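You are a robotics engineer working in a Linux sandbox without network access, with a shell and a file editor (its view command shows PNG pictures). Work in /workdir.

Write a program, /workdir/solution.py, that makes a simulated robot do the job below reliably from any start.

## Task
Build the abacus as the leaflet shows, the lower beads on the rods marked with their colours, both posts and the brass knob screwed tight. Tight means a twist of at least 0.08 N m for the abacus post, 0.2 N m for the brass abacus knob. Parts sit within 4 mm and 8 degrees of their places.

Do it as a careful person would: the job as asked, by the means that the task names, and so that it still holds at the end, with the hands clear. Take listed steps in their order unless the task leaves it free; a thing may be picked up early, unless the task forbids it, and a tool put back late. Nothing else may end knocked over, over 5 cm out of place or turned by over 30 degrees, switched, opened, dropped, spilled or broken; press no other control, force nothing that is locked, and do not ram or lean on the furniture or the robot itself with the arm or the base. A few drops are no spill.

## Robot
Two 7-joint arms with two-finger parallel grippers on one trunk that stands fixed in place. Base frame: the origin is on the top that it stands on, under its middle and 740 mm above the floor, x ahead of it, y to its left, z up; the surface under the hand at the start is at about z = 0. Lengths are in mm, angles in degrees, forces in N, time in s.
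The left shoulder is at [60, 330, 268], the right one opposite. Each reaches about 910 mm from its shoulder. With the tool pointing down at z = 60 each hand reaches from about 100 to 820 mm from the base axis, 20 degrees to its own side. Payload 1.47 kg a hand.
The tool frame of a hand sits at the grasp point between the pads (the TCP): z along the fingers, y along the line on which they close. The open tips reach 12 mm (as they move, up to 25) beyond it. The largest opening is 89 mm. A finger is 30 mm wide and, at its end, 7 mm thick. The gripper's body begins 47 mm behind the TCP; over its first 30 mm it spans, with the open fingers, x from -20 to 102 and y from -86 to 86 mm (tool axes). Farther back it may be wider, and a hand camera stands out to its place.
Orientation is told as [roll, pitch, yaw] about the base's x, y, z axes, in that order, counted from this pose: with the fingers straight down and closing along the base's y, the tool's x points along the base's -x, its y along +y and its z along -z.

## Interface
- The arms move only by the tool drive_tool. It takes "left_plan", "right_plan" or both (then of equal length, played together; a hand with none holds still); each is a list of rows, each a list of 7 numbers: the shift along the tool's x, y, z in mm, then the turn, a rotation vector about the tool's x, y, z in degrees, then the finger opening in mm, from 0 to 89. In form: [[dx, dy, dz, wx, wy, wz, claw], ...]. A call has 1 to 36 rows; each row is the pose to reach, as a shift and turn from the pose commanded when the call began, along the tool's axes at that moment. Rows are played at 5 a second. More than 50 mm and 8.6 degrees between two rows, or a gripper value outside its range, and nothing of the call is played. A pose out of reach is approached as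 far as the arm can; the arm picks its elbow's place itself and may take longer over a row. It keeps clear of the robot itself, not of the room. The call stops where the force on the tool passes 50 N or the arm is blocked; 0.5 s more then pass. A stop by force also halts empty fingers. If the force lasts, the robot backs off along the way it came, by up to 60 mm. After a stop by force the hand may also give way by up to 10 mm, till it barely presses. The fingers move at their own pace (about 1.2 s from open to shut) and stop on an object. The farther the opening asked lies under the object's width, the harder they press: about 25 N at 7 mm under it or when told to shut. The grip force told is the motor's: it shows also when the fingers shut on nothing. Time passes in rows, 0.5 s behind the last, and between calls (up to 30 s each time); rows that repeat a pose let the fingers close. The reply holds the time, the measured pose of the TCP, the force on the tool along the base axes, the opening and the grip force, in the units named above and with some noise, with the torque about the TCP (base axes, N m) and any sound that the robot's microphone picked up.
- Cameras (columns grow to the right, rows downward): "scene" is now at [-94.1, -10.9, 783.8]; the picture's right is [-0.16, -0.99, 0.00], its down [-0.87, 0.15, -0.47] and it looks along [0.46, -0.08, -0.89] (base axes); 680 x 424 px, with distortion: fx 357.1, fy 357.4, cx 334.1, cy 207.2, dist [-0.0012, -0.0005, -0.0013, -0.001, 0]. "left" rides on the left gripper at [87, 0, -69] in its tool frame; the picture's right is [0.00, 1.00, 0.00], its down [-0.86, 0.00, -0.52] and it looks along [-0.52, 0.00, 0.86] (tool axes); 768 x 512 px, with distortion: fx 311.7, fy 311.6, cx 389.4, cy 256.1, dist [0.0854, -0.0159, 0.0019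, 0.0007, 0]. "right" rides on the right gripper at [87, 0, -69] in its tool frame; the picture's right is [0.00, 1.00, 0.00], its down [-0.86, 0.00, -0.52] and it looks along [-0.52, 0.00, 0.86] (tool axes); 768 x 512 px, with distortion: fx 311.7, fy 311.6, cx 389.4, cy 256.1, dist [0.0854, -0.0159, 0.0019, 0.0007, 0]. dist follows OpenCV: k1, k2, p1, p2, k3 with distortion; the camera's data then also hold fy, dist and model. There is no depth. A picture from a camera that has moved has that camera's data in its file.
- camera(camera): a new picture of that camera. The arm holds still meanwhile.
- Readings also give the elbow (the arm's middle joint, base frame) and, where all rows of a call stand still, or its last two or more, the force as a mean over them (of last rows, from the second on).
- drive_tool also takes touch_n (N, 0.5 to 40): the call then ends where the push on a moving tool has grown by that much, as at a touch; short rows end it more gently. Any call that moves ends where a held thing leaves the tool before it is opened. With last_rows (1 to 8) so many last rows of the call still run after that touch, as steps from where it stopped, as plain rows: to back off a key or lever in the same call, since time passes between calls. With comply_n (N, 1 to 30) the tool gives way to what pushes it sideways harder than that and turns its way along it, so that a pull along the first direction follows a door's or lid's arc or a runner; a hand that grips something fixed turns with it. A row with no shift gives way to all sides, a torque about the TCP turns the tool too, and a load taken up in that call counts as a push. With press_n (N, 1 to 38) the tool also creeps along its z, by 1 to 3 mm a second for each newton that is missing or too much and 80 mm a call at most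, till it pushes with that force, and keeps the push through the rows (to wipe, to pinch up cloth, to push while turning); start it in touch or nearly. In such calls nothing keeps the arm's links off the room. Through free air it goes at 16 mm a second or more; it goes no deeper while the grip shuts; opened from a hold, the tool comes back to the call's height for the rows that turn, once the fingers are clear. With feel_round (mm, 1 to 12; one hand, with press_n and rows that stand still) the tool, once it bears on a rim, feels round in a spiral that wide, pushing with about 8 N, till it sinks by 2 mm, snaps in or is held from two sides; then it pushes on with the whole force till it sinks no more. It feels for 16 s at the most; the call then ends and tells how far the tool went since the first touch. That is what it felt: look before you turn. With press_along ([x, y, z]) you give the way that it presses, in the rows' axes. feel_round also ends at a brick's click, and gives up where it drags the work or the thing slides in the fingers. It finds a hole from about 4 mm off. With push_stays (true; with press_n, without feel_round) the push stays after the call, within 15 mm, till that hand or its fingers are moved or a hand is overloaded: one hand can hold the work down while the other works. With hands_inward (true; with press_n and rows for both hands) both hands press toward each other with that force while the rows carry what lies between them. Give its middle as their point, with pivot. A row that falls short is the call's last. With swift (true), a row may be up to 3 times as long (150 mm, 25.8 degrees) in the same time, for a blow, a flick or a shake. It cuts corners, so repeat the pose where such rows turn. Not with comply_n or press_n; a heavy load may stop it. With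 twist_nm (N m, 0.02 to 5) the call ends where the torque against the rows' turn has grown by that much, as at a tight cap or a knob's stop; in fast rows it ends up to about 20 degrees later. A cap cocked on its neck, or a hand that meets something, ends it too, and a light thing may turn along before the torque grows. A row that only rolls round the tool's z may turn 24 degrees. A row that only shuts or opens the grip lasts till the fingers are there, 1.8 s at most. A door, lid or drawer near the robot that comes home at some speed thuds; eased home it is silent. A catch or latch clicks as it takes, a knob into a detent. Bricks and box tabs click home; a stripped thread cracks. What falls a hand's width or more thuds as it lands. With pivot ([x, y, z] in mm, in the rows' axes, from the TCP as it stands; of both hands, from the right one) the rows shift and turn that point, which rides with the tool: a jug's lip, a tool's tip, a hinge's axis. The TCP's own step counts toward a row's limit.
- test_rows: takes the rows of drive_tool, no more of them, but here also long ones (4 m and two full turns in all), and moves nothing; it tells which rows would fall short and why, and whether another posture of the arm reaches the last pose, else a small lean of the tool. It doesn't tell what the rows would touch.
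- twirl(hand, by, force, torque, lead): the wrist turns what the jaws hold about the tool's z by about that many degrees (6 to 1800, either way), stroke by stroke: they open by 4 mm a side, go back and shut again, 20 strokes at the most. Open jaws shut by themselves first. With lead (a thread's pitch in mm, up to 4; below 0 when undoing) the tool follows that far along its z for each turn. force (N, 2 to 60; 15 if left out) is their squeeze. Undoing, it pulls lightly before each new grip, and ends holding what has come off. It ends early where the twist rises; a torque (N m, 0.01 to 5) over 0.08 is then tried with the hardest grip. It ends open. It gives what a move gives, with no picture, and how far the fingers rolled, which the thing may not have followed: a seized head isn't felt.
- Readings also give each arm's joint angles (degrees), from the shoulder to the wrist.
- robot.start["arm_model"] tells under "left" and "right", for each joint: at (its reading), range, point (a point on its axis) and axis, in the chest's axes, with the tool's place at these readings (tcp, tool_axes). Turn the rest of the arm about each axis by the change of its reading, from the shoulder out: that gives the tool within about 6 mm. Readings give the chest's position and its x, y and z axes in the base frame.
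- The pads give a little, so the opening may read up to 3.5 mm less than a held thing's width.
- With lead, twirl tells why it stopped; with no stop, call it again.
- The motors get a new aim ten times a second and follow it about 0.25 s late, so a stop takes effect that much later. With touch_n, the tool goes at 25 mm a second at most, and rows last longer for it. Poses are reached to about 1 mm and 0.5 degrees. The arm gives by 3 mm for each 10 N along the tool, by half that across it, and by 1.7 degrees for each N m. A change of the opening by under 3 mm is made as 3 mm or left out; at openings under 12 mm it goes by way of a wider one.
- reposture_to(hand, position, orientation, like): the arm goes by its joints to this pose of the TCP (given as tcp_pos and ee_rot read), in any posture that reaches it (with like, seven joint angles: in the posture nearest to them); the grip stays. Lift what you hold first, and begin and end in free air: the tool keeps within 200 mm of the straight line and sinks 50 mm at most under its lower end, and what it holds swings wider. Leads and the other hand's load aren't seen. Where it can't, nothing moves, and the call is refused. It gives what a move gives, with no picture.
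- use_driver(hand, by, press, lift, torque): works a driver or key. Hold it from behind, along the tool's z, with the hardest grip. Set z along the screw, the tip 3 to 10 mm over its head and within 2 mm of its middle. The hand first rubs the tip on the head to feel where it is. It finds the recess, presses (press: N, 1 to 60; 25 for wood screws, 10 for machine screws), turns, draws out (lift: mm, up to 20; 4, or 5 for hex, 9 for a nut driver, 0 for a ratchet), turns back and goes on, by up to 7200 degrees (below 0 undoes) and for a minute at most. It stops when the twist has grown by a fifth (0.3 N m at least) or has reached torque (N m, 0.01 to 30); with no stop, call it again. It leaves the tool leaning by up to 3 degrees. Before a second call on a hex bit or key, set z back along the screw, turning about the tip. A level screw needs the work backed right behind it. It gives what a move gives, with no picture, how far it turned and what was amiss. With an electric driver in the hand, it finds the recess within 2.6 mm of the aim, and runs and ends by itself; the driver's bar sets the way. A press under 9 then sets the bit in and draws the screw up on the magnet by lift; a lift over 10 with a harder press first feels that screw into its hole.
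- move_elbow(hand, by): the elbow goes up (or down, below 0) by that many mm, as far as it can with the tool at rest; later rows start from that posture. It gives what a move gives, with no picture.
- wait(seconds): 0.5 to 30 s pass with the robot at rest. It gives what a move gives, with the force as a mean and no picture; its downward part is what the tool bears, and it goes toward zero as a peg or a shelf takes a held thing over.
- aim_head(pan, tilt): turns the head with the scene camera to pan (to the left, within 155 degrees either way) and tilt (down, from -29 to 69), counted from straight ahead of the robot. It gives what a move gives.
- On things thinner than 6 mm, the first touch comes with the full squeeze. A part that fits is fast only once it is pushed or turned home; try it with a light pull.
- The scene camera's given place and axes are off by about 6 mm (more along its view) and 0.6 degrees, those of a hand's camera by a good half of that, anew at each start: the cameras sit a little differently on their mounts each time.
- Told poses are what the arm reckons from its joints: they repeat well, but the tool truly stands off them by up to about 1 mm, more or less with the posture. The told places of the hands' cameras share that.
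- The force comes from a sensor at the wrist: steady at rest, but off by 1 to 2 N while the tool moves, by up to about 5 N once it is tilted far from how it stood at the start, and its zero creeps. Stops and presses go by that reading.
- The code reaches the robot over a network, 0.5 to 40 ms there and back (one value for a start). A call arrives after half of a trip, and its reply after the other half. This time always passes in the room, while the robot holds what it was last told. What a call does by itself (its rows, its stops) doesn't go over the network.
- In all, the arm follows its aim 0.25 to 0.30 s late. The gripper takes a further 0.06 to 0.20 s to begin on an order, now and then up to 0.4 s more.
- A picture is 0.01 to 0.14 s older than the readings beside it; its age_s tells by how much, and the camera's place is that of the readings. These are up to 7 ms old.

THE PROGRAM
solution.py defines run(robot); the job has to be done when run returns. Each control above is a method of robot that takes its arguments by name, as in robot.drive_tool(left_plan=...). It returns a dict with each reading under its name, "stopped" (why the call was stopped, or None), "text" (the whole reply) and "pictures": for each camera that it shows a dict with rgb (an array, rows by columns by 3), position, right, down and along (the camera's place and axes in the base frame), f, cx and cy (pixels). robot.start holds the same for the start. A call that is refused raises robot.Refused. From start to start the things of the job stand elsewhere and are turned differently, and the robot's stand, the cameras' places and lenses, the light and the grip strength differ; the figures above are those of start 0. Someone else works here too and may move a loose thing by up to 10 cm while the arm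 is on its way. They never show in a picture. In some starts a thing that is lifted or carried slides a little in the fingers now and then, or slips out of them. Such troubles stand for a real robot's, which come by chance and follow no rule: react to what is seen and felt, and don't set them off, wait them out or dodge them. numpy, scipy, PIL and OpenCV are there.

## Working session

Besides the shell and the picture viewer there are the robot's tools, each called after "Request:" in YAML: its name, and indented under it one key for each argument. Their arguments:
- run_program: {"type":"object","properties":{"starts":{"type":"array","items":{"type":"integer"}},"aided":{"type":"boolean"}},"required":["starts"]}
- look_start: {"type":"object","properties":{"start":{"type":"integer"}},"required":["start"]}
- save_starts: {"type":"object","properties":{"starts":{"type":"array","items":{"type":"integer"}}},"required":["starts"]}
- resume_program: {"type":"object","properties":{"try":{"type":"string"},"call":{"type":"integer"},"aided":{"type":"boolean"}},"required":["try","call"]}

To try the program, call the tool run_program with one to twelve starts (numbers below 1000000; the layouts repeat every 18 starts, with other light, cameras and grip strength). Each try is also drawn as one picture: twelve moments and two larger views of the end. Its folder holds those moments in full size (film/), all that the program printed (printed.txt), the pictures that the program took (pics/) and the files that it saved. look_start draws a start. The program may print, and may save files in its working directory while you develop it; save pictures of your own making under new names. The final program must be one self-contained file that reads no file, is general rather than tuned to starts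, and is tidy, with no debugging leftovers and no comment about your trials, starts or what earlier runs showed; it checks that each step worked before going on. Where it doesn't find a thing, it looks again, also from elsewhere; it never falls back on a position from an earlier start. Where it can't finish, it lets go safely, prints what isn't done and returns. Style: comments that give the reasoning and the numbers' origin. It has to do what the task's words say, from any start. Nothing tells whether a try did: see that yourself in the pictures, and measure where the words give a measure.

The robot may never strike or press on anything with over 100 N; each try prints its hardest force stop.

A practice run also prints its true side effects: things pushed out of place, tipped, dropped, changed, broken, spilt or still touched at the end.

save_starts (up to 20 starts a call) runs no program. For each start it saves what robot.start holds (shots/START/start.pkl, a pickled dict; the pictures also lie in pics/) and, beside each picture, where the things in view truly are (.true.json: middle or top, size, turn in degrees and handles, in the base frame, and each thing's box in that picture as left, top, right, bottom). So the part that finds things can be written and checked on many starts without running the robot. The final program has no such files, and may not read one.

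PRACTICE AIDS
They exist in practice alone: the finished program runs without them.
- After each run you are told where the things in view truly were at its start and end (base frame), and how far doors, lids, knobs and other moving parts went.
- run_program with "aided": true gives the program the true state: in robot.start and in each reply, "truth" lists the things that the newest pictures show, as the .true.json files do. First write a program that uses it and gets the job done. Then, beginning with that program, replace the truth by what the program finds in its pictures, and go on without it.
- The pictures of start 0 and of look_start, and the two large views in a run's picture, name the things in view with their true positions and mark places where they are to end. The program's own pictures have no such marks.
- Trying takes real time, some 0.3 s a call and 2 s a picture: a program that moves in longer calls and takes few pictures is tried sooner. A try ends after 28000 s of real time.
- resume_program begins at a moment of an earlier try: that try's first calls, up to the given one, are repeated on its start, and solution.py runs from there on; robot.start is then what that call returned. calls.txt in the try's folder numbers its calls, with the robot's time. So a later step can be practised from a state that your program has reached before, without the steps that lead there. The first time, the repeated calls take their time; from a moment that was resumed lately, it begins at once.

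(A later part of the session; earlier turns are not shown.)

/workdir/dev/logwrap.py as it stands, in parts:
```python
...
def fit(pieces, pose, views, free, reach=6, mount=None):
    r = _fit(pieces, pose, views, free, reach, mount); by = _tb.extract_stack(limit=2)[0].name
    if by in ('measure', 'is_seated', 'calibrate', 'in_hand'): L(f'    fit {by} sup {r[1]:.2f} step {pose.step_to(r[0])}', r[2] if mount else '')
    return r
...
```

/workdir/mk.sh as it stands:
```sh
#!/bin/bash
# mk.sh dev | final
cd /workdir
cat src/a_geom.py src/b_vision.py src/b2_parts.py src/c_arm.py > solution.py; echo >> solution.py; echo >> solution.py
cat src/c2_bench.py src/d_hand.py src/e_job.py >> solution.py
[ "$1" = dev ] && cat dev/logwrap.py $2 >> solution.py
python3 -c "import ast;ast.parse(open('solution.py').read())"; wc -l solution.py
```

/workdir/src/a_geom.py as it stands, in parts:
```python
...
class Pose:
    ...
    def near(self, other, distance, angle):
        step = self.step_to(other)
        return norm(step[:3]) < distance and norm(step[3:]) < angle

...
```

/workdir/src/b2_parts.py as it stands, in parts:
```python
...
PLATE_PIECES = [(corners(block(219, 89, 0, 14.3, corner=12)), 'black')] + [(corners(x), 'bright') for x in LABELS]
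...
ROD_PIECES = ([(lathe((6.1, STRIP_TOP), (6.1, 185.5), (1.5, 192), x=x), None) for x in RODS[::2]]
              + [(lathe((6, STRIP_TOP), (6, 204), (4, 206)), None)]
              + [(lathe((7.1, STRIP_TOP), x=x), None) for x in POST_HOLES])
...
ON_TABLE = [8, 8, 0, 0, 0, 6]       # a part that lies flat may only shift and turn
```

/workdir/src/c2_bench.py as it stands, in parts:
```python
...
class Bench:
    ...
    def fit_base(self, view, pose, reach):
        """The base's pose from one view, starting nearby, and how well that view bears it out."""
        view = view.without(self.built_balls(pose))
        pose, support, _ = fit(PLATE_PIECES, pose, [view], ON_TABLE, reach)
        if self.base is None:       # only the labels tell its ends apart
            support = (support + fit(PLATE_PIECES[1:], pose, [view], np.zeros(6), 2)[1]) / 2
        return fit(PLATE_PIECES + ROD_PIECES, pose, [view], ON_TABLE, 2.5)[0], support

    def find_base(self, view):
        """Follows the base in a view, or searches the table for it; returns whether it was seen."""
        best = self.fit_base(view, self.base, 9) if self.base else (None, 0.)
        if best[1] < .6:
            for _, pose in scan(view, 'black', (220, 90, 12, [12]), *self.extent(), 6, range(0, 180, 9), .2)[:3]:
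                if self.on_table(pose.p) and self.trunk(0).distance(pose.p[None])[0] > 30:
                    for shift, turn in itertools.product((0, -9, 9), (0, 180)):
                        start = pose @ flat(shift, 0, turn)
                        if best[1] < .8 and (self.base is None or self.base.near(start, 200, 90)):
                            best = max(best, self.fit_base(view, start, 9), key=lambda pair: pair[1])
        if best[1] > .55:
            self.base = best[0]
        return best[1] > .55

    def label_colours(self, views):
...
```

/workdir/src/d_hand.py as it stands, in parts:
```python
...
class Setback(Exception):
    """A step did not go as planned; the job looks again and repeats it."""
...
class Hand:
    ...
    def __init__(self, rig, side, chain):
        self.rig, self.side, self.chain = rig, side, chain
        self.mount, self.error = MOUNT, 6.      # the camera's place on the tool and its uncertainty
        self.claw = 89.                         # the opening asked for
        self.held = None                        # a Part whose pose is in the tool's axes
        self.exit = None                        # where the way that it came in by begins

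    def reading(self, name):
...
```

```bash
cd /workdir; cat src/e_job.py
```

```text
# --------------------------------------------------------------------------------------- job

class Unfinished(Exception):
    """Something that the job needs is not to be found or not to be done."""


# Heights of a part's underside over the table while it goes on.  meet: it may first touch.
# home: below this it is on.  bottom: the tool goes no further.  Beads and the beam are let go
# where the palm is still 10 above the brass rod; they slide the rest of the way.
Fitting = namedtuple('Fitting', 'meet home bottom torque')
FITTINGS = dict.fromkeys(COLOURS + ('beam',), Fitting(206, 176, 144, 0))
FITTINGS['rail'] = Fitting(206, RAIL_SEAT + 2.5, RAIL_SEAT - 3, 0)
# A thread starts about 5.5 below the rim; the torques asked lie a third above those of the task.
FITTINGS['post'] = Fitting(STRIP_TOP, STRIP_TOP - 3.3, POST_SEAT, .12)
FITTINGS['knob'] = Fitting(206, 203.3, KNOB_SEAT, .27)

SWIVELS = (0, -30, 30, -60, 60)
ABOVE_RODS = 228
FINGER_ROOM = 7         # between an open finger and the part that it goes down beside
CLOSE_LOOK = 60         # the last look at a part is from this far before the grip


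def grip_pose(shape, tilt):
    """The tool in a part's axes.  A tilted finger dips with one corner, so it takes the part there."""
    a = np.radians(tilt)
    depth = 8 / (np.cos(a) + abs(np.sin(a)))
    contact = [-np.sign(tilt) * (15 - depth), 0, 24.5 - depth]
    R = DOWN @ rot(y=tilt)
    return Pose((shape.hold - 16.5) * UP - R @ contact, R)


def cheapest(ways):
    return min(ways, key=lambda way: way.cost, default=None)


class Job:
    def __init__(self, robot):
        self.rig = Rig(robot)
        self.bench, self.hands = self.rig.bench, self.rig.hands
        self.todo = None        # (kind, seat in the base's axes) of what is still to be mounted

    # ---- looking

    def observe(self, view, around=None):
        kinds = {kind for kind, _ in self.todo}
        self.bench.loose = [part for part in self.bench.loose if part.kind in kinds]
        return self.bench.observe(view, sorted(kinds), around)

    def head_views(self):
        for hand in self.hands:
            hand.travel(LOOKOUT)
        for pan in (20, -20):
            self.rig.call('aim_head', pan=pan, tilt=62)
            yield self.rig.picture()

    def hand_views(self):
        """From high up, all round each arm; then from further out and from between the arms."""
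        for posture in (LOOKOUT, [0, 15, 0, 65, 0, 100, 0], [50, 0, 0, 90, 0, 90, 0]):
            for hand in self.hands:
                hand.other.travel(PARK)
                inward = -np.sign(hand.chain.shoulder[1]) * hand.chain.axes[0, 2]
                for roll in (-120, 0, 120):
                    with contextlib.suppress(Setback):
                        hand.travel(np.r_[inward * posture[0], posture[1:6], roll])
                        yield self.rig.picture(hand)

    def search(self, what, found):
        """Looks from ever more places until a view satisfies found."""
        if not any(map(found, itertools.chain(self.head_views(), self.hand_views()))):
            raise Unfinished(f'{what} is not to be found')

    def calibrate(self, hand):
        """Finds the camera's true place on the tool; returns the views.

        While the hand rolls above the base, the mount's error turns with it and the base does not.
        """
        above = self.bench.base.p + 290 * UP
        q, reached = hand.chain.solve([Pose(above, rot(z=yaw) @ DOWN) for yaw in range(0, 360, 30)])
        if not reached.any():
            return []
        hand.other.travel(PARK)
        views = []
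        for roll in (-135, -45, 45, 135):
            hand.travel(np.r_[q[reached][0, :6], roll])
            views.append(self.rig.picture(hand))
        if not self.bench.find_base(views[-1]):
            raise Setback('the base is not under the hand')
        base, mount = self.bench.base, hand.mount
        for pieces, reach in ((PLATE_PIECES, 10), (PLATE_PIECES + ROD_PIECES, 5), (PLATE_PIECES + ROD_PIECES, 3)):
            base, support, step = fit(pieces, base, views, [5, 5, 0, 0, 0, 3], reach, [4, 4, 8, .5, .5, .3])
            mount = mount.nudged(step)
            for view in views:
                view.pose, view.error = view.pose.nudged(step), .5
        if min(fit(PLATE_PIECES, base, [view], np.zeros(6), 2)[1] for view in views) < .5:
            raise Setback('the views of the base disagree')
        self.bench.base, hand.mount, hand.error = base, mount, .5
        return views

    def survey(self):
        """Finds the room, the base and the parts, and lists the leaflet's steps."""
        views = list(self.head_views())
        self.bench.find_room(views)
        close = []
        for hand in self.hands:
            for _ in range(3):
                if not any(map(self.bench.find_base, views if not close else close[-1:])):
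                    self.search('the base', self.bench.find_base)
                try:
                    close += self.calibrate(hand)
                    break
                except Setback:
                    views, close = list(self.head_views()), []
        if not close:
            raise Unfinished('no hand gets a good look at the base')
        self.todo = [('post', flat(x, 0, z=POST_SEAT)) for x in POST_HOLES]
        for colour, x in zip(self.bench.label_colours(close), RODS):
            self.todo += [(colour, flat(x, 0, z=STRIP_TOP + k * BEAD_HEIGHT)) for k in range(4)]
        self.todo += [('beam', flat(0, 0, z=BEAM_SEAT))] + [('red', flat(x, 0, z=BEAM_SEAT + 12)) for x in RODS]
        self.todo += [('rail', flat(0, 0, z=RAIL_SEAT)), ('knob', flat(0, 0, z=KNOB_SEAT))]
        for view in views + close:
            self.observe(view)

    # ---- fetching

    def grips(self, hand, part, tilts, swivels):
        """The ways to grip a part.  Its sight from the camera must be free for the last look."""
        yaws = (0, 180) if part.kind in BARS else range(0, 360, 15)
        options = [(part.pose @ flat(0, 0, yaw) @ grip_pose(part.shape, tilt), abs(tilt) / 2)
                   for tilt in tilts for yaw in yaws]
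        options = [x for x in options if not any(x[0].near(goal, 30, 25) for goal in part.refused)]
        if not options:
            return []
        goals, costs = zip(*options)
        room = self.bench.obstacles(but=part)
        ways = hand.approaches(goals, costs, hand_balls(part.shape.width + 2 * FINGER_ROOM), room, swivels=swivels)
        screens = Solids(self.bench.trunk(8).items + self.bench.abacus(8).items + self.bench.furniture(0).items)
        seen = part.pose((part.shape.hold - 12) * UP)
        return [way._replace(cost=way.cost + 25 * sum(screens.hide(backed(way.goal, back)(MOUNT.p), seen)
                                                      for back in (CLOSE_LOOK, way.length)))
                for way in sorted(ways, key=lambda way: way.cost)[:16]]

    def best_grip(self, kind, builders):
        """The part and the way to grip it: upright with a hand that can mount it, else anyhow."""
        parts = [part for part in self.bench.loose if part.kind == kind]
        tilts = [0] if kind == 'post' else [0, -15, -26, 20, 35, 50, 65]
        for hands, *options in ((builders, [0], [0]), (builders, [0], SWIVELS), (self.hands, tilts, SWIVELS)):
            found = [(way.cost + 12 / (.3 + part.evidence), part, way)
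                     for part in parts for hand in hands for way in self.grips(hand, part, *options)]
            if found:
                return min(found, key=lambda x: x[0])[1:]
        return None, None

    def pick(self, kind, builders):
        """Goes to a part, looks from high and from close by, grips and lifts it; returns the hand."""
        shown, searched = [], False
        for _ in range(14):
            part, way = self.best_grip(kind, builders)
            if part is None:
                if searched:
                    break
                self.search(f'a {kind} part within reach', lambda view: self.observe(view) and self.best_grip(kind, builders)[0])
                shown, searched = [], True
                continue
            hand, high, low = way.hand, backed(way.goal, way.length), backed(way.goal, CLOSE_LOOK)
            if part in shown and hand.pose.near(low, 20, 20):
                if self.grasp(part, way):
                    return hand
                continue
            hand.other.travel(PARK)
            on_its_way = part in shown and any(hand.pose.near(x, 70, 50) for x in (high, low))
            hand.go(low if on_its_way else high, way.q, part)
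            hand.exit = high
            shown = self.observe(self.rig.picture(hand), part.pose.p)
            if part not in shown and part in self.bench.loose:
                self.bench.loose.remove(part)
        raise Setback(f'no grip on a {kind} part')

    def grasp(self, part, way):
        hand = way.hand
        opening = part.shape.width + 2 * FINGER_ROOM
        path = backed(way.goal, 45), way.goal
        part.refused.append(way.goal)       # should this fail, another grip is to be tried
        if 'fall short: row' in self.rig.robot.test_rows(**hand.rows(path, 45))['text']:
            return False
        hand.claw = opening
        hand.feel(*path, step=5)
        if not hand.pose.near(way.goal, 3, 3):
            raise Setback('the fingers met something on their way down')
        miss = hand.pose.inv()(way.goal.p) * [1, 0, 1]      # closing centres the part along y
        tilt = np.degrees(np.arcsin(way.goal.R[2, 0]))
        hand.set_claw(0)
        hand.held = Part(part.kind, Pose(miss) @ grip_pose(part.shape, tilt).inv())
        hand.origin = part.pose
        self.bench.loose.remove(part)
        if not hand.holds():
            raise Setback(f'the fingers missed the {part.kind} part')
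        hand.leave()
        return True

    def put_down(self, hand, builders):
        """Sets the held part where a building hand can take it upright; a post goes back into the stand."""
        part = hand.held
        for _ in range(4):
            room = self.bench.obstacles()
            if part.kind == 'post':
                spots = [hand.origin.p]
            else:
                spots = np.stack(np.meshgrid(np.arange(100, 700, 40.), np.arange(-600, 600, 40.), [0.]), -1).reshape(-1, 3)
                spare = np.minimum(room.distance(spots + 10 * UP), self.bench.trunk(110).distance(spots))
                reach = np.array([np.abs(norm((spots - x.chain.shoulder)[:, :2]) - 440) for x in (hand, *builders)])
                cost = (norm(spots - hand.pose.p) / 4 + 3 * np.maximum(75 - spare, 0)
                        + 3 * np.maximum(np.maximum(reach[0], reach[1:].min(0)) - 130, 0) + 1e4 * ~self.bench.on_table(spots, 110))
                spots = spots[np.argsort(cost)[:8]]
            goals = [Pose(spot + .5 * UP, rot(z=yaw)) @ part.pose.inv() for spot in spots for yaw in range(0, 360, 30)]
            bulk = np.vstack([hand_balls(part.shape.width + 10), hand.load()[:0 if part.kind == 'post' else None]])
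            way = cheapest(hand.approaches(goals, np.arange(len(goals)) // 12, bulk, room, 120))
            if way is None:
                break
            high = backed(way.goal, way.length)
            hand.go(high, way.q)
            hand.exit = high
            self.observe(self.rig.picture(hand).without(hand.pose.carry(hand.load())), way.goal.p)
            if hand.clearance(way.q, bulk, self.bench.obstacles())[0] > 0:
                hand.line(backed(way.goal, 30))
                hand.feel(way.goal, step=3)
                rest = hand.pose @ part.pose
                self.bench.loose.append(Part(part.kind, flat(*rest.p[:2], rest.yaw, spots[0][2]), 3, 2))
                return self.let_go(hand)
        raise Setback(f'no room to put the {part.kind} part down')

    @staticmethod
    def let_go(hand):
        hand.set_claw(hand.held.shape.width + 9)
        hand.held = None
        hand.leave()

    # ---- mounting

    def placing(self, hand, kind, seat, held):
        """The best way down to a seat, for a part that has this pose in the tool's axes."""
        # Fingers close across the row, clear of the neighbours.  Screwed parts stand higher, and
        # are seen best from before the row.  The camera should be on the side of the labels.
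        bottom, screwed = FITTINGS[kind].bottom + 6, FITTINGS[kind].torque > 0
        yaws = np.add.outer([0, 180], [0] if kind in BARS else [-34, -17, 0, 17, 34]).ravel() + 90 * screwed
        goals = [self.bench.base @ flat(seat.p[0], 0, yaw, bottom) @ held.inv() for yaw in yaws]
        length = max(30 * int(np.ceil((ABOVE_RODS - bottom) / 30)), 30)
        ways = hand.approaches(goals, -6 * np.sin(np.radians(yaws)), hand_balls(SHAPES[kind].width + 9),
                               self.bench.obstacles(), min(length, 120), length)
        return cheapest(way for way in ways if not screwed or hand.roll(way.q) < 30)    # room for the first turn

    def measure(self, hand):
        """Looks at the base and at how the part sits in the fingers; returns whether the base kept its place."""
        view, before, part = self.rig.picture(hand), self.bench.base, hand.held
        if not hand.holds():
            raise Setback(f'the {part.kind} part has left the fingers')
        # Between flat pads it can only have slid along them or swung about the closing line.
        pose, support, _ = fit([x for x in part.shape.pieces if x[1]], hand.pose @ part.pose, [view], [3, 1, 3, 0, 2, 0], 14)
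        pose = fit(part.shape.pieces, pose, [view], [3, 1, 3, 0, 2, 0], 3)[0]
        if support < .4:
            raise Setback(f'the {part.kind} part sits askew in the fingers')
        part.pose = hand.pose.inv() @ pose
        if not self.bench.find_base(view.without(hand.pose.carry(hand.load()))):
            raise Setback('the base is not under the hand')
        return before.near(self.bench.base, 10, 8)

    def aim(self, hand, kind, seat):
        """Brings the held part over its seat and measures; returns its yaw in the base's axes."""
        for _ in range(4):
            way = self.placing(hand, kind, seat, hand.held.pose)
            if way is None:
                raise Setback(f'no way down to the seat of the {kind} part')
            yaw = (self.bench.base.inv() @ way.goal @ hand.held.pose).yaw
            stations = [backed(way.goal, way.length)]
            if kind == 'post':          # once more from lower down, where it still shows against the table
                stations.append(backed(way.goal, 105))
            elif kind in BARS:          # it hides the base from the camera unless held aside
                aside = [stations[0].moved(self.bench.base.R[:, 1] * y) for y in (-95, 95)]
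                q, reached = hand.chain.solve(aside, way.q)
                usable = reached & (hand.clearance(q, hand.bulk(), self.bench.obstacles()) > 10)
                stations = [aside[usable.argmax()]]
            for station in stations:
                hand.go(station, way.q)
                hand.exit = stations[0]
                if not self.measure(hand):
                    break
            else:
                return yaw
        raise Setback('the base keeps moving')

    def insert(self, hand, kind, seat, yaw):
        """Lowers the part until it is on.  A thread that meets the rim is tried a millimetre aside."""
        meet, home, bottom, torque = FITTINGS[kind]
        base, held = self.bench.base, hand.held.pose

        def tool(height, shift=(0, 0)):
            return base @ flat(seat.p[0] + shift[0], shift[1], yaw, height) @ held.inv()

        if kind in BARS:
            hand.line(tool(ABOVE_RODS + 4))
        ring = [1.1 * rot(z=angle)[:2, 0] for angle in (0, 180, 60, 240, 120, 300)]
        for shift in [(0, 0)] + ring * (torque > 0):
            hand.line(tool(meet + 12, shift))
            hand.feel(tool(meet + 6, shift), tool(bottom, shift), step=2.5 if torque or kind == 'rail' else 4)
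            if not hand.holds():
                raise Setback(f'the {kind} part has left the fingers')
            if (base.inv() @ hand.pose @ held).p[2] < home:
                return
            hand.line(backed(hand.pose, 18))
        raise Setback(f'the {kind} part does not go on')

    def screw(self, hand, kind):
        """Starts the thread about the part's own axis, takes it again dead centre and turns it tight."""
        part = hand.held
        axis = hand.pose @ part.pose
        hand.line(axis @ flat(0, 0, -120, -1) @ part.pose.inv())
        hand.set_claw(part.shape.width + 8)
        hand.held = None
        centred = flat(*axis.p[:2], axis.yaw - 120, axis.p[2]) @ grip_pose(part.shape, 0)
        if not hand.pose.near(centred, 1.2, 1):
            hand.line(centred)
        for _ in range(5):      # the threads' pitch is 1; a call ends after about a minute
            stopped = self.rig.call('twirl', hand=hand.side, by=1800, torque=FITTINGS[kind].torque, lead=1)
            if stopped:
                break
        hand.claw = float(hand.reading('finger_gap'))
        hand.leave()
        if 'torque asked' not in (stopped or ''):
            raise Setback(f'the {kind} does not get tight')

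    def is_seated(self, hand, kind, seat):
        view = self.rig.picture(hand)
        pose, support, _ = fit([x for x in SHAPES[kind].pieces if x[1]], self.bench.base @ seat, [view], [1, 1, 3, 0, 0, 1], 5)
        return True

    def mount(self, kind, seat):
        upright = grip_pose(SHAPES[kind], 0).inv()
        builders = [hand for hand in self.hands if hand.error < 1 and self.placing(hand, kind, seat, upright)]
        if not builders:
            raise Unfinished(f'no hand reaches the seat of the {kind} part')
        hand = next((hand for hand in self.hands if hand.held), None) or self.pick(kind, builders)
        if hand not in builders or not hand.held.pose.near(upright, 8, 12):
            self.put_down(hand, builders)
            hand = self.pick(kind, builders)
        if hand not in builders or not hand.held.pose.near(upright, 8, 12):
            raise Setback(f'no upright grip on the {kind} part')
        self.insert(hand, kind, seat, self.aim(hand, kind, seat))
        if FITTINGS[kind].torque:
            self.screw(hand, kind)
        else:
            self.let_go(hand)
        if not self.is_seated(hand, kind, seat):
            raise Setback(f'the {kind} part is not on its seat')

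    def recover(self):
        """After a setback: backs out, opens empty fingers and looks at what lies below."""
        for hand in self.hands:
            busy = hand.held or hand.exit
            if hand.held and not hand.holds():
                hand.set_claw(hand.held.shape.width + 9)
                hand.held = None
            hand.leave()
            if busy and not hand.held:
                self.observe(self.rig.picture(hand))

    def build(self):
        self.survey()
        while self.todo:
            for _ in range(6):
                try:
                    self.recover()
                    self.mount(*self.todo[0])
                    break
                except Setback as setback:
                    reason = setback
                    print('Trying again:', reason)
            else:
                raise Unfinished(reason)
            self.bench.built.append(self.todo.pop(0))

    def withdraw(self):
        with contextlib.suppress(Setback):
            for hand in self.hands:
                if hand.holds():
                    self.put_down(hand, [hand])
        for hand in self.hands:
            with contextlib.suppress(Setback):
                hand.travel(PARK)


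def run(robot):
    job = Job(robot)
    try:
        job.build()
        print('The abacus is built.')
    except (Unfinished, Setback) as reason:
        left = 'everything' if job.todo is None else ', '.join(kind for kind, _ in job.todo)
        print(f'Stopped: {reason}. Not mounted: {left}.')
    job.withdraw()
```

```bash
cd /workdir; python3 - <<'E'
import re
p='src/e_job.py'; s=open(p).read()
s=s.replace("""        if min(fit(PLATE_PIECES, base, [view], np.zeros(6), 2)[1] for view in views) < .5:
            raise Setback('the views of the base disagree')
""","""        alone = [fit(pieces, base, [view], ON_TABLE, 3) for view in views]
        if support < .5 or not all(base.near(pose, 1, 1) and share > .3 for pose, share, _ in alone):
            raise Setback('the views of the base disagree')
""")
open(p,'w').write(s)
p='src/c2_bench.py'; s=open(p).read()
s=s.replace("""        if self.base is None:       # only the labels tell its ends apart
            support = (support + fit(PLATE_PIECES[1:], pose, [view], np.zeros(6), 2)[1]) / 2
        return fit(PLATE_PIECES + ROD_PIECES, pose, [view], ON_TABLE, 2.5)[0], support
""","""        pose, with_rods, _ = fit(PLATE_PIECES + ROD_PIECES, pose, [view], ON_TABLE, 2.5)
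        if self.base is None:       # only the labels tell its ends apart
            return pose, (support + fit(PLATE_PIECES[1:], pose, [view], np.zeros(6), 2)[1]) / 2
        return pose, max(support, with_rods)
""")
s=s.replace("""        if best[1] > .55:
            self.base = best[0]
        return best[1] > .55
""","""        if best[1] > .45:
            self.base = best[0]
        return best[1] > .45
""")
open(p,'w').write(s)
p='src/d_hand.py'; s=open(p).read()
s=s.replace("""        self.exit = None                        # where the way that it came in by begins
""","""        self.origin = None                      # where that part was taken from
        self.exit = None                        # where the way that it came in by begins
""")
open(p,'w').write(s)
E
./mk.sh dev
```

```text
1387 solution.py
```

Request:
run_program:
  starts: [11,0]
  aided: true

```text
start 11: the program ran to its end; ended at 1116 s after 650 calls; force stops 0; side effects: none; picture: runs/012_start11/film.png
truly, at the start (base frame, mm): toy abacus base middle [410.0, -80.0, 103.0], turned -90.0 degrees; green abacus bead middle [545.0, 44.0, 10.0], turned -4.0 degrees; green abacus bead middle [535.0, 239.0, 10.0], turned -81.0 degrees; green abacus bead middle [321.0, -408.0, 10.0], turned 152.0 degrees; green abacus bead middle [327.0, -114.0, 10.0], turned 21.0 degrees; yellow abacus bead middle [507.0, -257.0, 10.0], turned -27.0 degrees; yellow abacus bead middle [473.0, -504.0, 10.0], turned 49.0 degrees; yellow abacus bead middle [183.0, -334.0, 10.0], turned -101.0 degrees; yellow abacus bead middle [174.0, 111.0, 10.0], turned 115.0 degrees; blue abacus bead middle [315.0, 70.0, 10.0], turned 128.0 degrees; blue abacus bead middle [227.0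, -95.0, 10.0], turned -156.0 degrees; blue abacus bead middle [319.0, 264.0, 10.0], turned -106.0 degrees; blue abacus bead middle [469.0, 324.0, 10.0], turned -66.0 degrees; red abacus bead middle [242.0, 40.0, 10.0], turned -68.0 degrees; red abacus bead middle [371.0, 144.0, 10.0], turned 17.0 degrees; red abacus bead middle [547.0, 149.0, 10.0], turned 134.0 degrees
truly, at the end (base frame, mm): toy abacus base middle [409.0, -80.0, 103.0], turned -90.0 degrees; green abacus bead middle [409.0, -37.0, 42.0], turned -54.0 degrees; green abacus bead middle [409.0, -36.0, 102.0], turned 153.0 degrees; green abacus bead middle [409.0, -36.0, 62.0], turned -82.0 degrees; green abacus bead middle [408.0, -36.0, 82.0], turned -41.0 degrees; yellow abacus bead middle [409.0, -80.0, 62.0], turned -104.0 degrees; yellow abacus bead middle [409.0, -80.0, 82.0], turned -139.0 degrees; yellow abacus bead middle [409.0, -80.0, 102.0], turned -142.0 degrees; yellow abacus bead middle [410.0, -80.0, 42.0], turned -165.0 degrees; blue abacus bead middle [410.0, -124.0, 42.0], turned 70.0 degrees; blue abacus bead middle [410.0, -124.0, 62.0], turned 105.0 degrees; blue abacus bead middle [410.0, -124.0, 82.0], turned -142.0 degrees; blue abacus bead middle [410.0, -124.0, 102.0], turned -177.0 degrees; red abacus bead middle [409.0, -79.0, 152.0], turned -15.0 degrees; red abacus bead middle [409.0, -37.0, 152.0], turned -51.0 degrees; red abacus bead middle [409.0, -124.0, 152.0], turned 102.0 degrees
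458 Trying again: no upright grip on the green part
623 Trying again: no upright grip on the yellow part
820 Trying again: no upright grip on the blue part
999 Trying again: no grip on a rail part
1023 Trying again: no grip on a rail part
1042 Trying again: no grip on a rail part
1064 Trying again: no grip on a rail part
1090 Trying again: no grip on a rail part
1113 Trying again: no grip on a rail part
1113 Stopped: no grip on a rail part. Not mounted: rail, knob.

start 0: the program ran to its end; ended at 154 s after 118 calls; force stops 0; side effects: none; picture: runs/012_start0/film.png
truly, at the start (base frame, mm): toy abacus base middle [380.0, -98.0, 103.0], turned -90.0 degrees; green abacus bead middle [197.0, -161.0, 10.0], turned -179.0 degrees; green abacus bead middle [356.0, 79.0, 10.0], turned -21.0 degrees; green abacus bead middle [239.0, -105.0, 10.0], turned -108.0 degrees; green abacus bead middle [295.0, 263.0, 10.0], turned 117.0 degrees; yellow abacus bead middle [76.0, -198.0, 10.0], turned -72.0 degrees; yellow abacus bead middle [294.0, -21.0, 10.0], turned 100.0 degrees; yellow abacus bead middle [524.0, -153.0, 10.0], turned -136.0 degrees; yellow abacus bead middle [76.0, 222.0, 10.0], turned 172.0 degrees; blue abacus bead middle [104.0, 84.0, 10.0], turned -24.0 degrees; blue abacus bead middle [448.0, -451.0, 10.0], turned 137.0 degrees; blue abacus bead middle [213.0, 18.0, 10.0], turned -172.0 degrees; blue abacus bead middle [379.0, 256.0, 10.0], turned -140.0 degrees; red abacus bead middle [196.0, -386.0, 10.0], turned 123.0 degrees; red abacus bead middle [142.0, 184.0, 10.0], turned -100.0 degrees; red abacus bead middle [501.0, 28.0, 10.0], turned 97.0 degrees
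truly, at the end (base frame, mm): toy abacus base middle [521.0, -435.0, 117.0], turned -93.0 degrees; green abacus bead middle [197.0, -161.0, 10.0], turned -179.0 degrees; green abacus bead middle [356.0, 79.0, 10.0], turned -21.0 degrees; green abacus bead middle [239.0, -105.0, 10.0], turned -108.0 degrees; green abacus bead middle [295.0, 263.0, 10.0], turned 117.0 degrees; yellow abacus bead middle [76.0, -198.0, 10.0], turned -72.0 degrees; yellow abacus bead middle [294.0, -21.0, 10.0], turned 100.0 degrees; yellow abacus bead middle [524.0, -153.0, 10.0], turned -136.0 degrees; yellow abacus bead middle [76.0, 222.0, 10.0], turned 172.0 degrees; blue abacus bead middle [104.0, 84.0, 10.0], turned -24.0 degrees; blue abacus bead middle [433.0, -459.0, 10.0], turned 149.0 degrees; blue abacus bead middle [213.0, 18.0, 10.0], turned -172.0 degrees; blue abacus bead middle [379.0, 256.0, 10.0], turned -140.0 degrees; red abacus bead middle [196.0, -386.0, 10.0], turned 123.0 degrees; red abacus bead middle [142.0, 184.0, 10.0], turned -100.0 degrees; red abacus bead middle [501.0, 28.0, 10.0], turned 97.0 degrees
104 Trying again: the post part does not go on
133 Trying again: the post part does not go on
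137 Trying again: the post part sits askew in the fingers
139 Trying again: the post part sits askew in the fingers
140 Trying again: the post part sits askew in the fingers
141 Trying again: the post part sits askew in the fingers
141 Stopped: the post part sits askew in the fingers. Not mounted: post, post, green, green, green, green, yellow,
```

View /workdir/runs/012_start0/film.png

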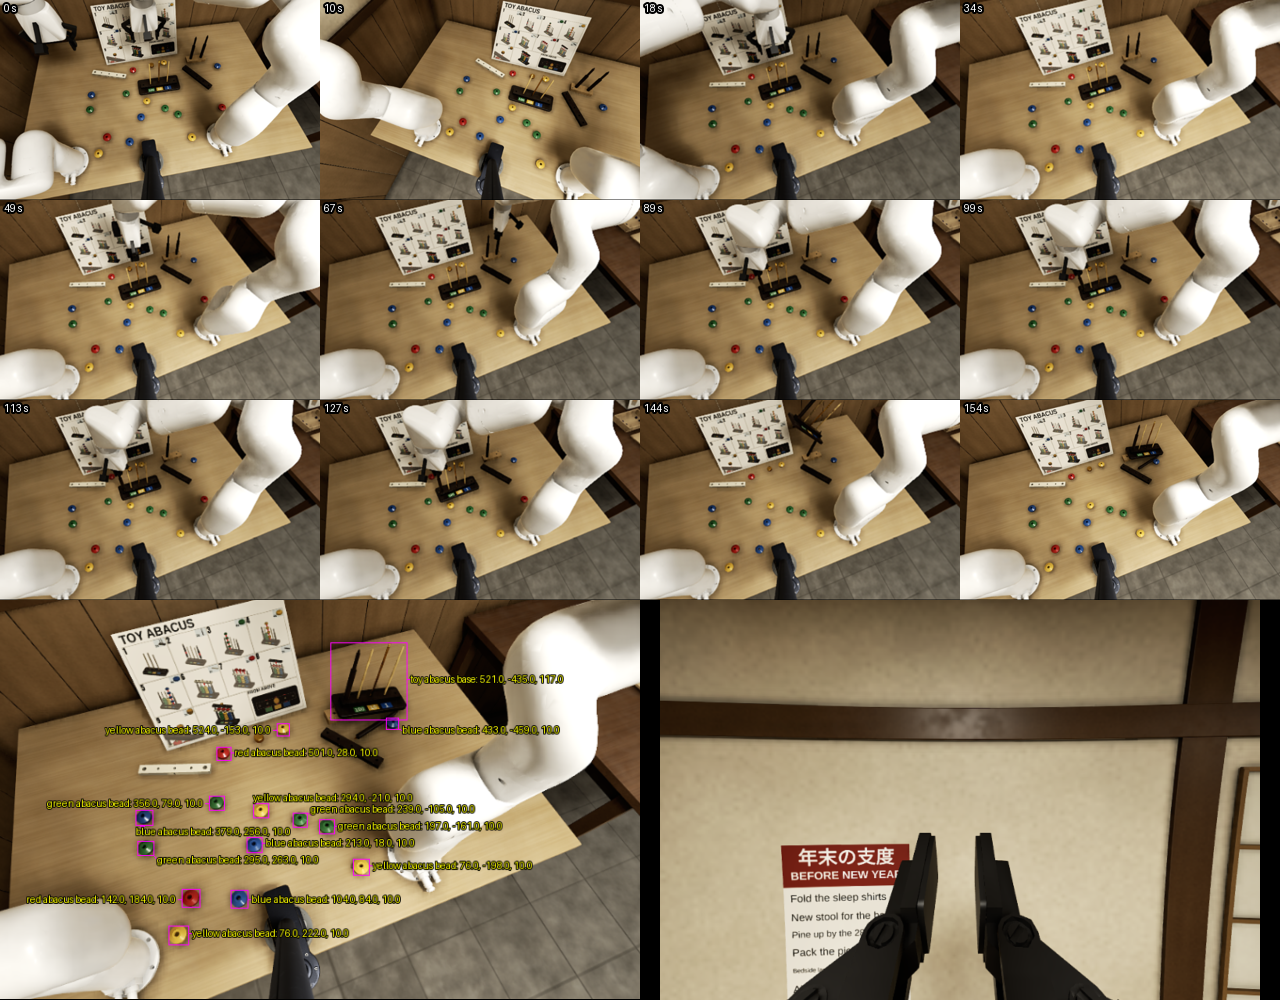

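```bash
cd /workdir; cut -c1-230 runs/012_start0/log.txt | sed -n 1,140p
```

```text
    3.4   repost  l [317.5, 329.8, 547.1] [0.2, 0.2, -179.8] g88.8 F[0.3, 0.0, -0.3] q[0, -25, 0, 85, 0, 120, 0]   
    7.1   repost  r [317.8, -330.3, 547.7] [-0.2, 0.0, -179.8] g88.8 F[0.0, 0.1, -0.1] q[-1, -25, 0, 85, 0, 120, 0]   
    8.4   aim_he  r [318.0, -330.1, 547.5] [-0.2, -0.1, -179.7] g88.8 F[0.0, 0.0, -0.1] q[0, -25, 0, 85, 0, 120, 0]   
    9.5   PIC 1 scene head_views
   11.1   aim_he  r [318.0, -330.1, 547.5] [-0.2, -0.1, -179.7] g88.8 F[-0.1, 0.2, 0.0] q[0, -25, 0, 85, 0, 120, 0]   
   12.1   PIC 2 scene head_views
   12.1 find_room: True [373.1 -72.5   0. ][ 0.   0.  -0.4] [584.  -38.7   0. ][0.  0.  2.3] (0.3s)
   12.1 fit_base: 0.23 (0.0s)
   12.1 fit_base: 0.98 (0.0s)
   12.1 find_base: True [386.1 -99.3   0. ][  0.    0.  -89.9] (0.1s)
   15.0   repost  r [326.8, -330.4, 1082.0] [-180.0, 65.3, 0.0] g88.8 F[2.3, -2.2, -0.7] q[-2, -9, 1, 34, 2, 41, 0]   
   18.4   repost  l [385.8, -99.7, 290.1] [0.1, -0.1, -7.8] g88.8 F[0.0, -0.2, -0.5] q[47, 12, 7, 92, -2, 76, -134]   
   19.4   PIC 3 left calibrate
   22.1   repost  l [386.0, -99.3, 289.7] [-0.1, 0.0, 82.1] g88.8 F[-0.2, 0.2, -0.1] q[52, 12, 2, 92, 0, 76, -45]   
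   23.1   PIC 4 left calibrate
   25.8   repost  l [385.8, -99.2, 290.1] [0.0, -0.2, 172.1] g88.8 F[0.1, 0.0, -0.1] q[52, 12, 0, 92, 0, 76, 45]   
   26.8   PIC 5 left calibrate
   29.5   repost  l [385.9, -98.8, 289.9] [-0.1, 0.1, -97.7] g88.8 F[-0.2, -0.2, 0.1] q[53, 12, 0, 92, 0, 76, 135]   
   30.5   PIC 6 left calibrate
   30.5 fit_base: 0.44 (0.0s)
   30.5 fit_base: 0.44 (0.0s)
   30.5 fit_base: 0.73 (0.0s)
   30.5 fit_base: 0.24 (0.0s)
   30.5 find_base: True [ 378.5 -100.3    0. ][  0.    0.  -89.8] (0.2s)
   30.5     fit calibrate sup 0.69 step [-2.   2.2  0.   0.   0.  -0. ] [ 2.9 -1.2 -1.8  0.1 -0.2 -0.1]
   30.5     fit calibrate sup 0.77 step [-0.1  0.   0.   0.   0.   0.1] [-0.8  0.3  0.   0.   0.1  0. ]
   30.5     fit calibrate sup 0.77 step [0. 0. 0. 0. 0. 0.] [-0.  0.  0.  0.  0. -0.]
   30.5     fit calibrate sup 0.95 step [-0.1 -0.   0.   0.   0.  -0. ] 
   30.5     fit calibrate sup 0.86 step [ 0.1  0.1  0.   0.   0.  -0. ] 
   30.5     fit calibrate sup 0.56 step [ 0.  -0.   0.   0.   0.  -0.1] 
   30.5     fit calibrate sup 0.73 step [ 0.1 -0.1  0.   0.   0.   0. ] 
   30.5 fit_base: 0.72 (0.0s)
   30.5 find_base: True [380.6 -98.4   0. ][  0.    0.  -89.7] (0.0s)
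   34.5   repost  l [327.1, 330.4, 1082.1] [-179.5, 64.8, 0.2] g88.8 F[1.3, -1.2, 1.7] q[3, -11, -2, 36, -1, 39, 0]   
   37.9   repost  r [380.8, -98.5, 290.4] [0.1, 0.2, -9.1] g88.8 F[0.0, 0.2, 0.0] q[35, -16, 1, 123, 0, 73, -135]   
   38.9   PIC 7 right calibrate
   41.6   repost  r [380.5, -98.2, 290.4] [0.0, 0.2, -99.1] g88.8 F[0.0, 0.1, -0.1] q[33, -16, 2, 123, 1, 73, -46]   
   42.6   PIC 8 right calibrate
   45.3   repost  r [381.0, -98.6, 289.7] [0.0, 0.1, 170.8] g88.8 F[0.2, 0.1, -0.2] q[36, -16, 0, 123, 0, 73, 45]   
   46.3   PIC 9 right calibrate
   49.0   repost  r [380.2, -98.4, 290.2] [-0.1, 0.1, 80.9] g88.8 F[0.1, 0.1, 0.1] q[33, -16, 2, 123, 0, 73, 134]   
   50.0   PIC 10 right calibrate
   50.0 fit_base: 0.81 (0.0s)
   50.0 find_base: True [384.5 -99.5   0. ][  0.   0. -90.] (0.0s)
   50.0     fit calibrate sup 0.67 step [-1.1 -3.8  0.   0.   0.   0. ] [ 4.1 -3.2  3.8 -0.2  0.  -0. ]
   50.0     fit calibrate sup 0.76 step [-0.  -0.1  0.   0.   0.   0. ] [ 0.1  1.2  0.1  0.2 -0.  -0. ]
   50.0     fit calibrate sup 0.76 step [ 0. -0.  0.  0.  0. -0.] [ 0.   0.1  0.   0.  -0.   0. ]
   50.0     fit calibrate sup 0.93 step [ 0.   0.2  0.   0.   0.  -0.1] 
   50.0     fit calibrate sup 0.71 step [-0.1 -0.1  0.   0.   0.   0.1] 
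   50.0     fit calibrate sup 0.56 step [-0.  0.  0.  0.  0. -0.] 
   50.0     fit calibrate sup 0.83 step [ 0.1 -0.1  0.   0.   0.  -0.1] 
   50.0 observe: 9 shown of 9 (0.5s)
   50.0 observe: 11 shown of 19 (0.6s)
   50.0 observe: 11 shown of 19 (0.7s)
   50.0 observe: 14 shown of 19 (0.6s)
   50.0 observe: 15 shown of 21 (0.6s)
   50.0 observe: 10 shown of 21 (0.6s)
   50.0 observe: 10 shown of 21 (0.6s)
   50.0 observe: 10 shown of 21 (0.6s)
   50.0 observe: 13 shown of 21 (0.6s)
   50.0 observe: 15 shown of 22 (0.6s)
   50.0 survey: [('red', 144, 182, 2.3), ('blue', 214, 18, 5.3), ('yellow', 75, 223, 2.3), ('green', 356, 78, 6.1), ('blue', 104, 83, 4.3), ('green', 296, 261, 4.3), ('red', 501, 27, 6.8), ('blue', 379, 255, 5.0), ('beam', 496, 16
   50.0 best_grip: post [ 520.2 -370.7    9. ][0. 0. 0.] ev 2.0 right cost 3 len 240.0 [ 520.2 -370.7  168. ][ 0.  0. 30.] (0.2s)
   58.7   drive_  r [520.2, -371.5, 407.1] [0.2, 0.0, 29.8] g88.8 F[0.1, 0.2, -0.1] q[11, -1, -16, 88, 0, 93, 145]   
   59.8   PIC 11 right pick
   59.8 observe: 4 shown of 22 (0.2s)
   59.8 best_grip: post [ 519.4 -370.9    9. ][0. 0. 0.] ev 2.2 right cost 3 len 240.0 [ 519.4 -370.9  168. ][ 0.  0. 60.] (0.2s)
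   61.7   drive_  r [519.9, -371.6, 229.2] [-0.2, 0.1, 60.2] g88.8 F[0.2, 0.2, -0.2] q[11, -2, -16, 118, -1, 63, 115]   
   62.7   PIC 12 right pick
   62.7 observe: 4 shown of 22 (0.2s)
   62.7 best_grip: post [ 521.1 -368.3    9. ][0. 0. 0.] ev 2.5 right cost 1 len 240.0 [ 521.1 -368.3  168. ][ 0.  0. 45.] (0.1s)
   62.7   test_rows every row is in reach
   66.6   drive_* r [521.7, -368.2, 167.8] [0.3, -0.2, 44.7] g24.4 F[-0.1, 0.2, 0.2] q[10, 3, -15, 124, 1, 53, 129]   
   68.0   drive_  r [521.7, -368.2, 167.9] [0.3, -0.2, 44.7] g9.6 F[-0.1, 0.1, 0.3] q[10, 3, -15, 124, 1, 53, 129]   
   70.1   drive_  r [521.8, -368.8, 408.7] [0.2, 0.1, 44.7] g9.6 F[0.1, 0.0, -0.2] q[9, 0, -14, 88, 0, 93, 131]   
   75.4   repost  r [380.3, -17.3, 395.9] [0.0, 0.1, -33.9] g9.6 F[0.0, 0.0, -0.1] q[34, -5, 9, 94, 1, 90, -102]   
   76.5   PIC 13 right measure
   76.5     fit measure sup 0.66 step [ 0.2 -0.4  0.4 -0.   1.2  0. ] 
   76.5     fit measure sup 0.67 step [-0.1 -0.  -0.3 -0.   0.3  0. ] 
   76.5 fit_base: 0.84 (0.0s)
   76.5 find_base: True [380.2 -98.9   0. ][  0.    0.  -89.8] (0.0s)
   76.5 measure: True held [  0.4  -0.4 158.8][ 0.   1.5 -0. ] (0.1s)
   77.8   drive_  r [381.6, -18.9, 291.3] [0.3, -0.1, -34.0] g9.6 F[-0.1, 0.1, 0.0] q[34, -6, 9, 113, 1, 73, -103]   
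   78.8   PIC 14 right measure
   78.8     fit measure sup 0.60 step [ 0.3  0.1 -0.1  0.  -0.4 -0. ] 
   78.8     fit measure sup 0.60 step [ 0.2  0.   0.2  0.  -0.2 -0. ] 
   78.8 fit_base: 0.90 (0.0s)
   78.8 find_base: True [380.7 -99.    0. ][  0.   0. -90.] (0.0s)
   78.8 measure: True held [ -0.2  -0.4 158.6][-0.   0.9 -0. ] (0.1s)
   79.9   drive_  r [378.8, -15.6, 202.6] [-0.1, -0.9, -33.9] g9.6 F[0.1, 0.4, -0.3] q[34, -3, 10, 124, 0, 58, -101]   
   81.9   drive_* r [378.7, -16.1, 193.0] [-0.1, -0.9, -34.0] g9.6 F[-0.1, 0.1, 1.0] q[34, -2, 10, 125, -1, 57, -101]  STOP stopped in row 7 (right hand): the force on the tool changed by as much as was asked; the commanded pose n
   82.7   drive_  r [378.0, -16.4, 210.7] [-0.1, -0.9, -34.0] g9.6 F[0.1, 0.3, -0.1] q[34, -3, 10, 124, 0, 60, -101]   
   83.5   drive_  r [379.1, -17.3, 203.4] [-0.1, -0.9, -34.0] g9.6 F[0.1, 0.2, -0.1] q[34, -3, 10, 124, 0, 58, -101]   
   85.2   drive_* r [378.3, -17.0, 192.8] [-0.1, -0.9, -34.0] g9.6 F[0.0, 0.1, 0.5] q[34, -2, 11, 126, -1, 57, -101]  STOP stopped in row 6 (right hand): the force on the tool changed by as much as was asked; the commanded pose no
   86.0   drive_  r [378.1, -17.2, 210.2] [-0.1, -0.9, -34.0] g9.6 F[0.0, 0.3, -0.1] q[34, -3, 11, 124, 0, 60, -101]   
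   86.8   drive_  r [379.0, -15.2, 203.1] [-0.1, -0.9, -34.0] g9.6 F[0.1, 0.1, -0.3] q[34, -3, 11, 124, 0, 58, -101]   
   88.8   drive_* r [378.4, -14.7, 193.0] [0.3, -0.7, -34.0] g9.6 F[-0.3, 0.3, 0.9] q[34, -2, 11, 126, 0, 56, -101]  STOP stopped in row 7 (right hand): the force on the tool changed by as much as was asked; the commanded pose now
   89.6   drive_  r [378.5, -15.2, 210.3] [0.4, -0.8, -34.0] g9.6 F[0.1, -0.1, -0.2] q[34, -4, 11, 124, 0, 59, -101]   
   90.4   drive_  r [379.5, -16.7, 203.2] [-0.1, -0.9, -33.5] g9.6 F[0.1, 0.1, 0.0] q[34, -3, 11, 124, 0, 58, -102]   
   92.4   drive_* r [379.4, -16.7, 192.8] [-0.2, -0.9, -34.0] g9.6 F[-0.2, -0.3, 1.1] q[34, -2, 11, 125, -1, 57, -101]  STOP stopped in row 7 (right hand): the force on the tool changed by as much as was asked; the commanded pose 
   93.1   drive_  r [379.7, -16.5, 210.6] [-0.1, -0.9, -34.0] g9.6 F[0.0, 0.1, 0.1] q[34, -3, 11, 124, 0, 60, -101]   
   93.9   drive_  r [377.6, -15.6, 203.3] [-0.1, -0.9, -34.0] g9.6 F[0.2, 0.3, 0.0] q[34, -3, 11, 124, 0, 58, -101]   
   95.9   drive_* r [377.7, -15.4, 192.8] [-0.3, -0.8, -34.0] g9.6 F[0.0, -0.4, 1.0] q[34, -2, 11, 125, -1, 57, -101]  STOP stopped in row 7 (right hand): the force on the tool changed by as much as was asked; the commanded pose n
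   96.6   drive_  r [376.8, -16.2, 210.1] [0.1, -0.7, -34.0] g9.6 F[0.1, 0.1, -0.2] q[34, -4, 11, 124, 0, 59, -101]   
   97.4   drive_  r [379.5, -15.3, 203.7] [0.3, -1.2, -34.1] g9.6 F[0.0, 0.1, 0.1] q[34, -3, 11, 124, -1, 58, -101]   
   99.4   drive_* r [380.6, -15.0, 192.8] [-0.4, -0.9, -34.0] g9.6 F[0.0, -0.1, 0.7] q[34, -1, 11, 124, -1, 57, -101]  STOP stopped in row 7 (right hand): the force on the tool changed by as much as was asked; the commanded pose n
  100.4   drive_  r [379.6, -15.4, 210.2] [-0.3, -0.9, -34.0] g9.6 F[0.1, -0.1, -0.2] q[34, -3, 11, 123, 0, 60, -101]   
  101.1   drive_  r [378.0, -17.0, 203.2] [0.2, -0.7, -34.0] g9.6 F[0.2, -0.1, -0.1] q[34, -3, 11, 125, 0, 58, -101]   
  103.2   drive_* r [377.7, -16.0, 192.9] [-0.3, -0.9, -34.0] g9.6 F[0.1, -0.2, 0.9] q[34, -2, 11, 125, -1, 57, -101]  STOP stopped in row 8 (right hand): the force on the tool changed by as much as was asked; the commanded pose n
  104.0   drive_  r [377.7, -16.6, 210.9] [-0.2, -0.9, -34.0] g9.6 F[0.2, 0.1, 0.1] q[34, -3, 11, 124, 0, 60, -101]   
  104.0 PRINT Trying again: the post part does not go on
  105.7   drive_  r [374.4, -14.8, 395.0] [-0.3, -0.9, -34.0] g9.6 F[0.3, 0.2, -0.4] q[33, -5, 12, 95, 0, 90, -101]   
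  106.6   drive_  r [376.8, -14.3, 396.0] [0.2, -0.8, -33.5] g9.6 F[0.1, -0.1, -0.2] q[33, -5, 11, 95, 0, 90, -102]   
  107.6   PIC 15 right measure
  107.6     fit measure sup 0.64 step [-1.6 -0.1 -0.1 -0.   1.2  0. ] 
  107.6     fit measure sup 0.67 step [-0.  -0.  -0.3 -0.   0.3 -0. ] 
  107.6 fit_base: 0.83 (0.0s)
  107.6 find_base: True [380.5 -99.7   0. ][  0.    0.  -89.9] (0.0s)
  107.6 measure: True held [  1.4  -0.5 159. ][ 0.   2.4 -0. ] (0.1s)
  108.9   drive_  r [377.2, -15.8, 291.2] [0.0, -1.1, -34.0] g9.6 F[0.3, -0.4, 0.2] q[33, -7, 12, 114, 0, 72, -102]   
  110.0   PIC 16 right measure
  110.0     fit measure sup 0.59 step [-0.2  0.1  2.5  0.   0.  -0. ] 
  110.0     fit measure sup 0.62 step [ 0.   0.   0.6 -0.  -0.4  0. ] 
  110.0 fit_base: 0.89 (0.0s)
  110.0 find_base: True [380.4 -99.    0. ][  0.   0. -90.] (0.0s)
  110.0 measure: True held [  1.5  -0.4 155.9][0. 2. 0.] (0.1s)
  111.3   drive_  r [377.8, -14.5, 199.5] [0.3, -1.9, -34.0] g9.6 F[0.1, 0.2, -0.1] q[33, -3, 12, 125, -1, 57, -100]   
  113.1   drive_* r [377.5, -15.5, 192.9] [-0.3, -2.0, -34.0] g9.6 F[-0.1, -0.2, 0.8] q[33, -2, 13, 125, -2, 57, -100]  STOP stopped in row 6 (right hand): the force on the tool changed by as much as was asked; the commanded pose 
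  113.9   drive_  r [377.0, -15.9, 210.7] [-0.2, -2.0, -34.1] g9.6 F[0.1, 0.3, -0.2] q[33, -4, 13, 124, -1, 59, -100]   
  114.7   drive_  r [377.2, -16.2, 200.0] [-0.2, -2.0, -34.0] g9.6 F[0.2, 0.1, 0.0] q[33, -3, 13, 125, -2, 58, -100]   
  116.4   drive_* r [377.2, -16.3, 192.8] [-0.2, -2.1, -34.1] g9.6 F[0.0, -0.3, 1.0] q[33, -2, 13, 126, -2, 56, -100]  STOP stopped in row 6 (right hand): the force on the tool changed by as much as was asked; the commanded pose n
  117.2   drive_  r [376.1, -16.9, 210.2] [0.1, -2.1, -34.1] g9.6 F[-0.2, -0.1, -0.5] q[33, -4, 13, 124, -1, 59, -100]   
  117.9   drive_  r [377.5, -13.7, 200.4] [0.2, -2.2, -34.0] g9.6 F[0.0, 0.1, -0.1] q[33, -3, 13, 125, -2, 57, -99]   
  119.8   drive_* r [377.6, -14.0, 192.7] [0.0, -2.0, -34.0] g9.6 F[-0.2, 0.2, 0.6] q[33, -2, 13, 126, -2, 56, -99]  STOP stopped in row 6 (right hand): the force on the tool changed by as much as was asked; the commanded pose now
  120.5   drive_  r [376.8, -13.7, 210.9] [0.0, -2.1, -34.0] g9.6 F[0.4, 0.3, -0.2] q[33, -4, 13, 124, -2, 59, -100]   
  121.3   drive_  r [378.1, -16.3, 199.7] [0.0, -2.1, -34.1] g9.6 F[0.1, 0.2, -0.1] q[32, -3, 13, 125, -2, 57, -100]   
  123.5   drive_* r [380.5, -17.4, 186.1] [0.2, -2.3, -34.2] g9.6 F[2.9, -0.8, 0.0] q[32, -2, 13, 126, -2, 55, -99]  STOP stopped in row 8 (right hand): the force on the tool changed by as much as was asked; the commanded pose now
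  124.3   drive_  r [376.9, -15.8, 201.7] [0.5, -1.6, -33.7] g10.0 F[-0.3, 0.7, -7.1] q[32, -3, 13, 125, -1, 57, -101]   
  125.1   drive_  r [378.0, -14.3, 200.5] [0.1, -2.2, -34.2] g10.0 F[0.0, 0.5, -6.9] q[32, -3, 13, 125, -2, 57, -99]   
  126.6   drive_* r [375.8, -11.4, 197.0] [0.1, -2.4, -34.1] g9.6 F[-0.5, 2.4, -3.2] q[33, -2, 13, 125, -2, 57, -99]  STOP stopped in row 5 (right hand): the force on the tool changed by as much as was asked; the commanded pose no
```

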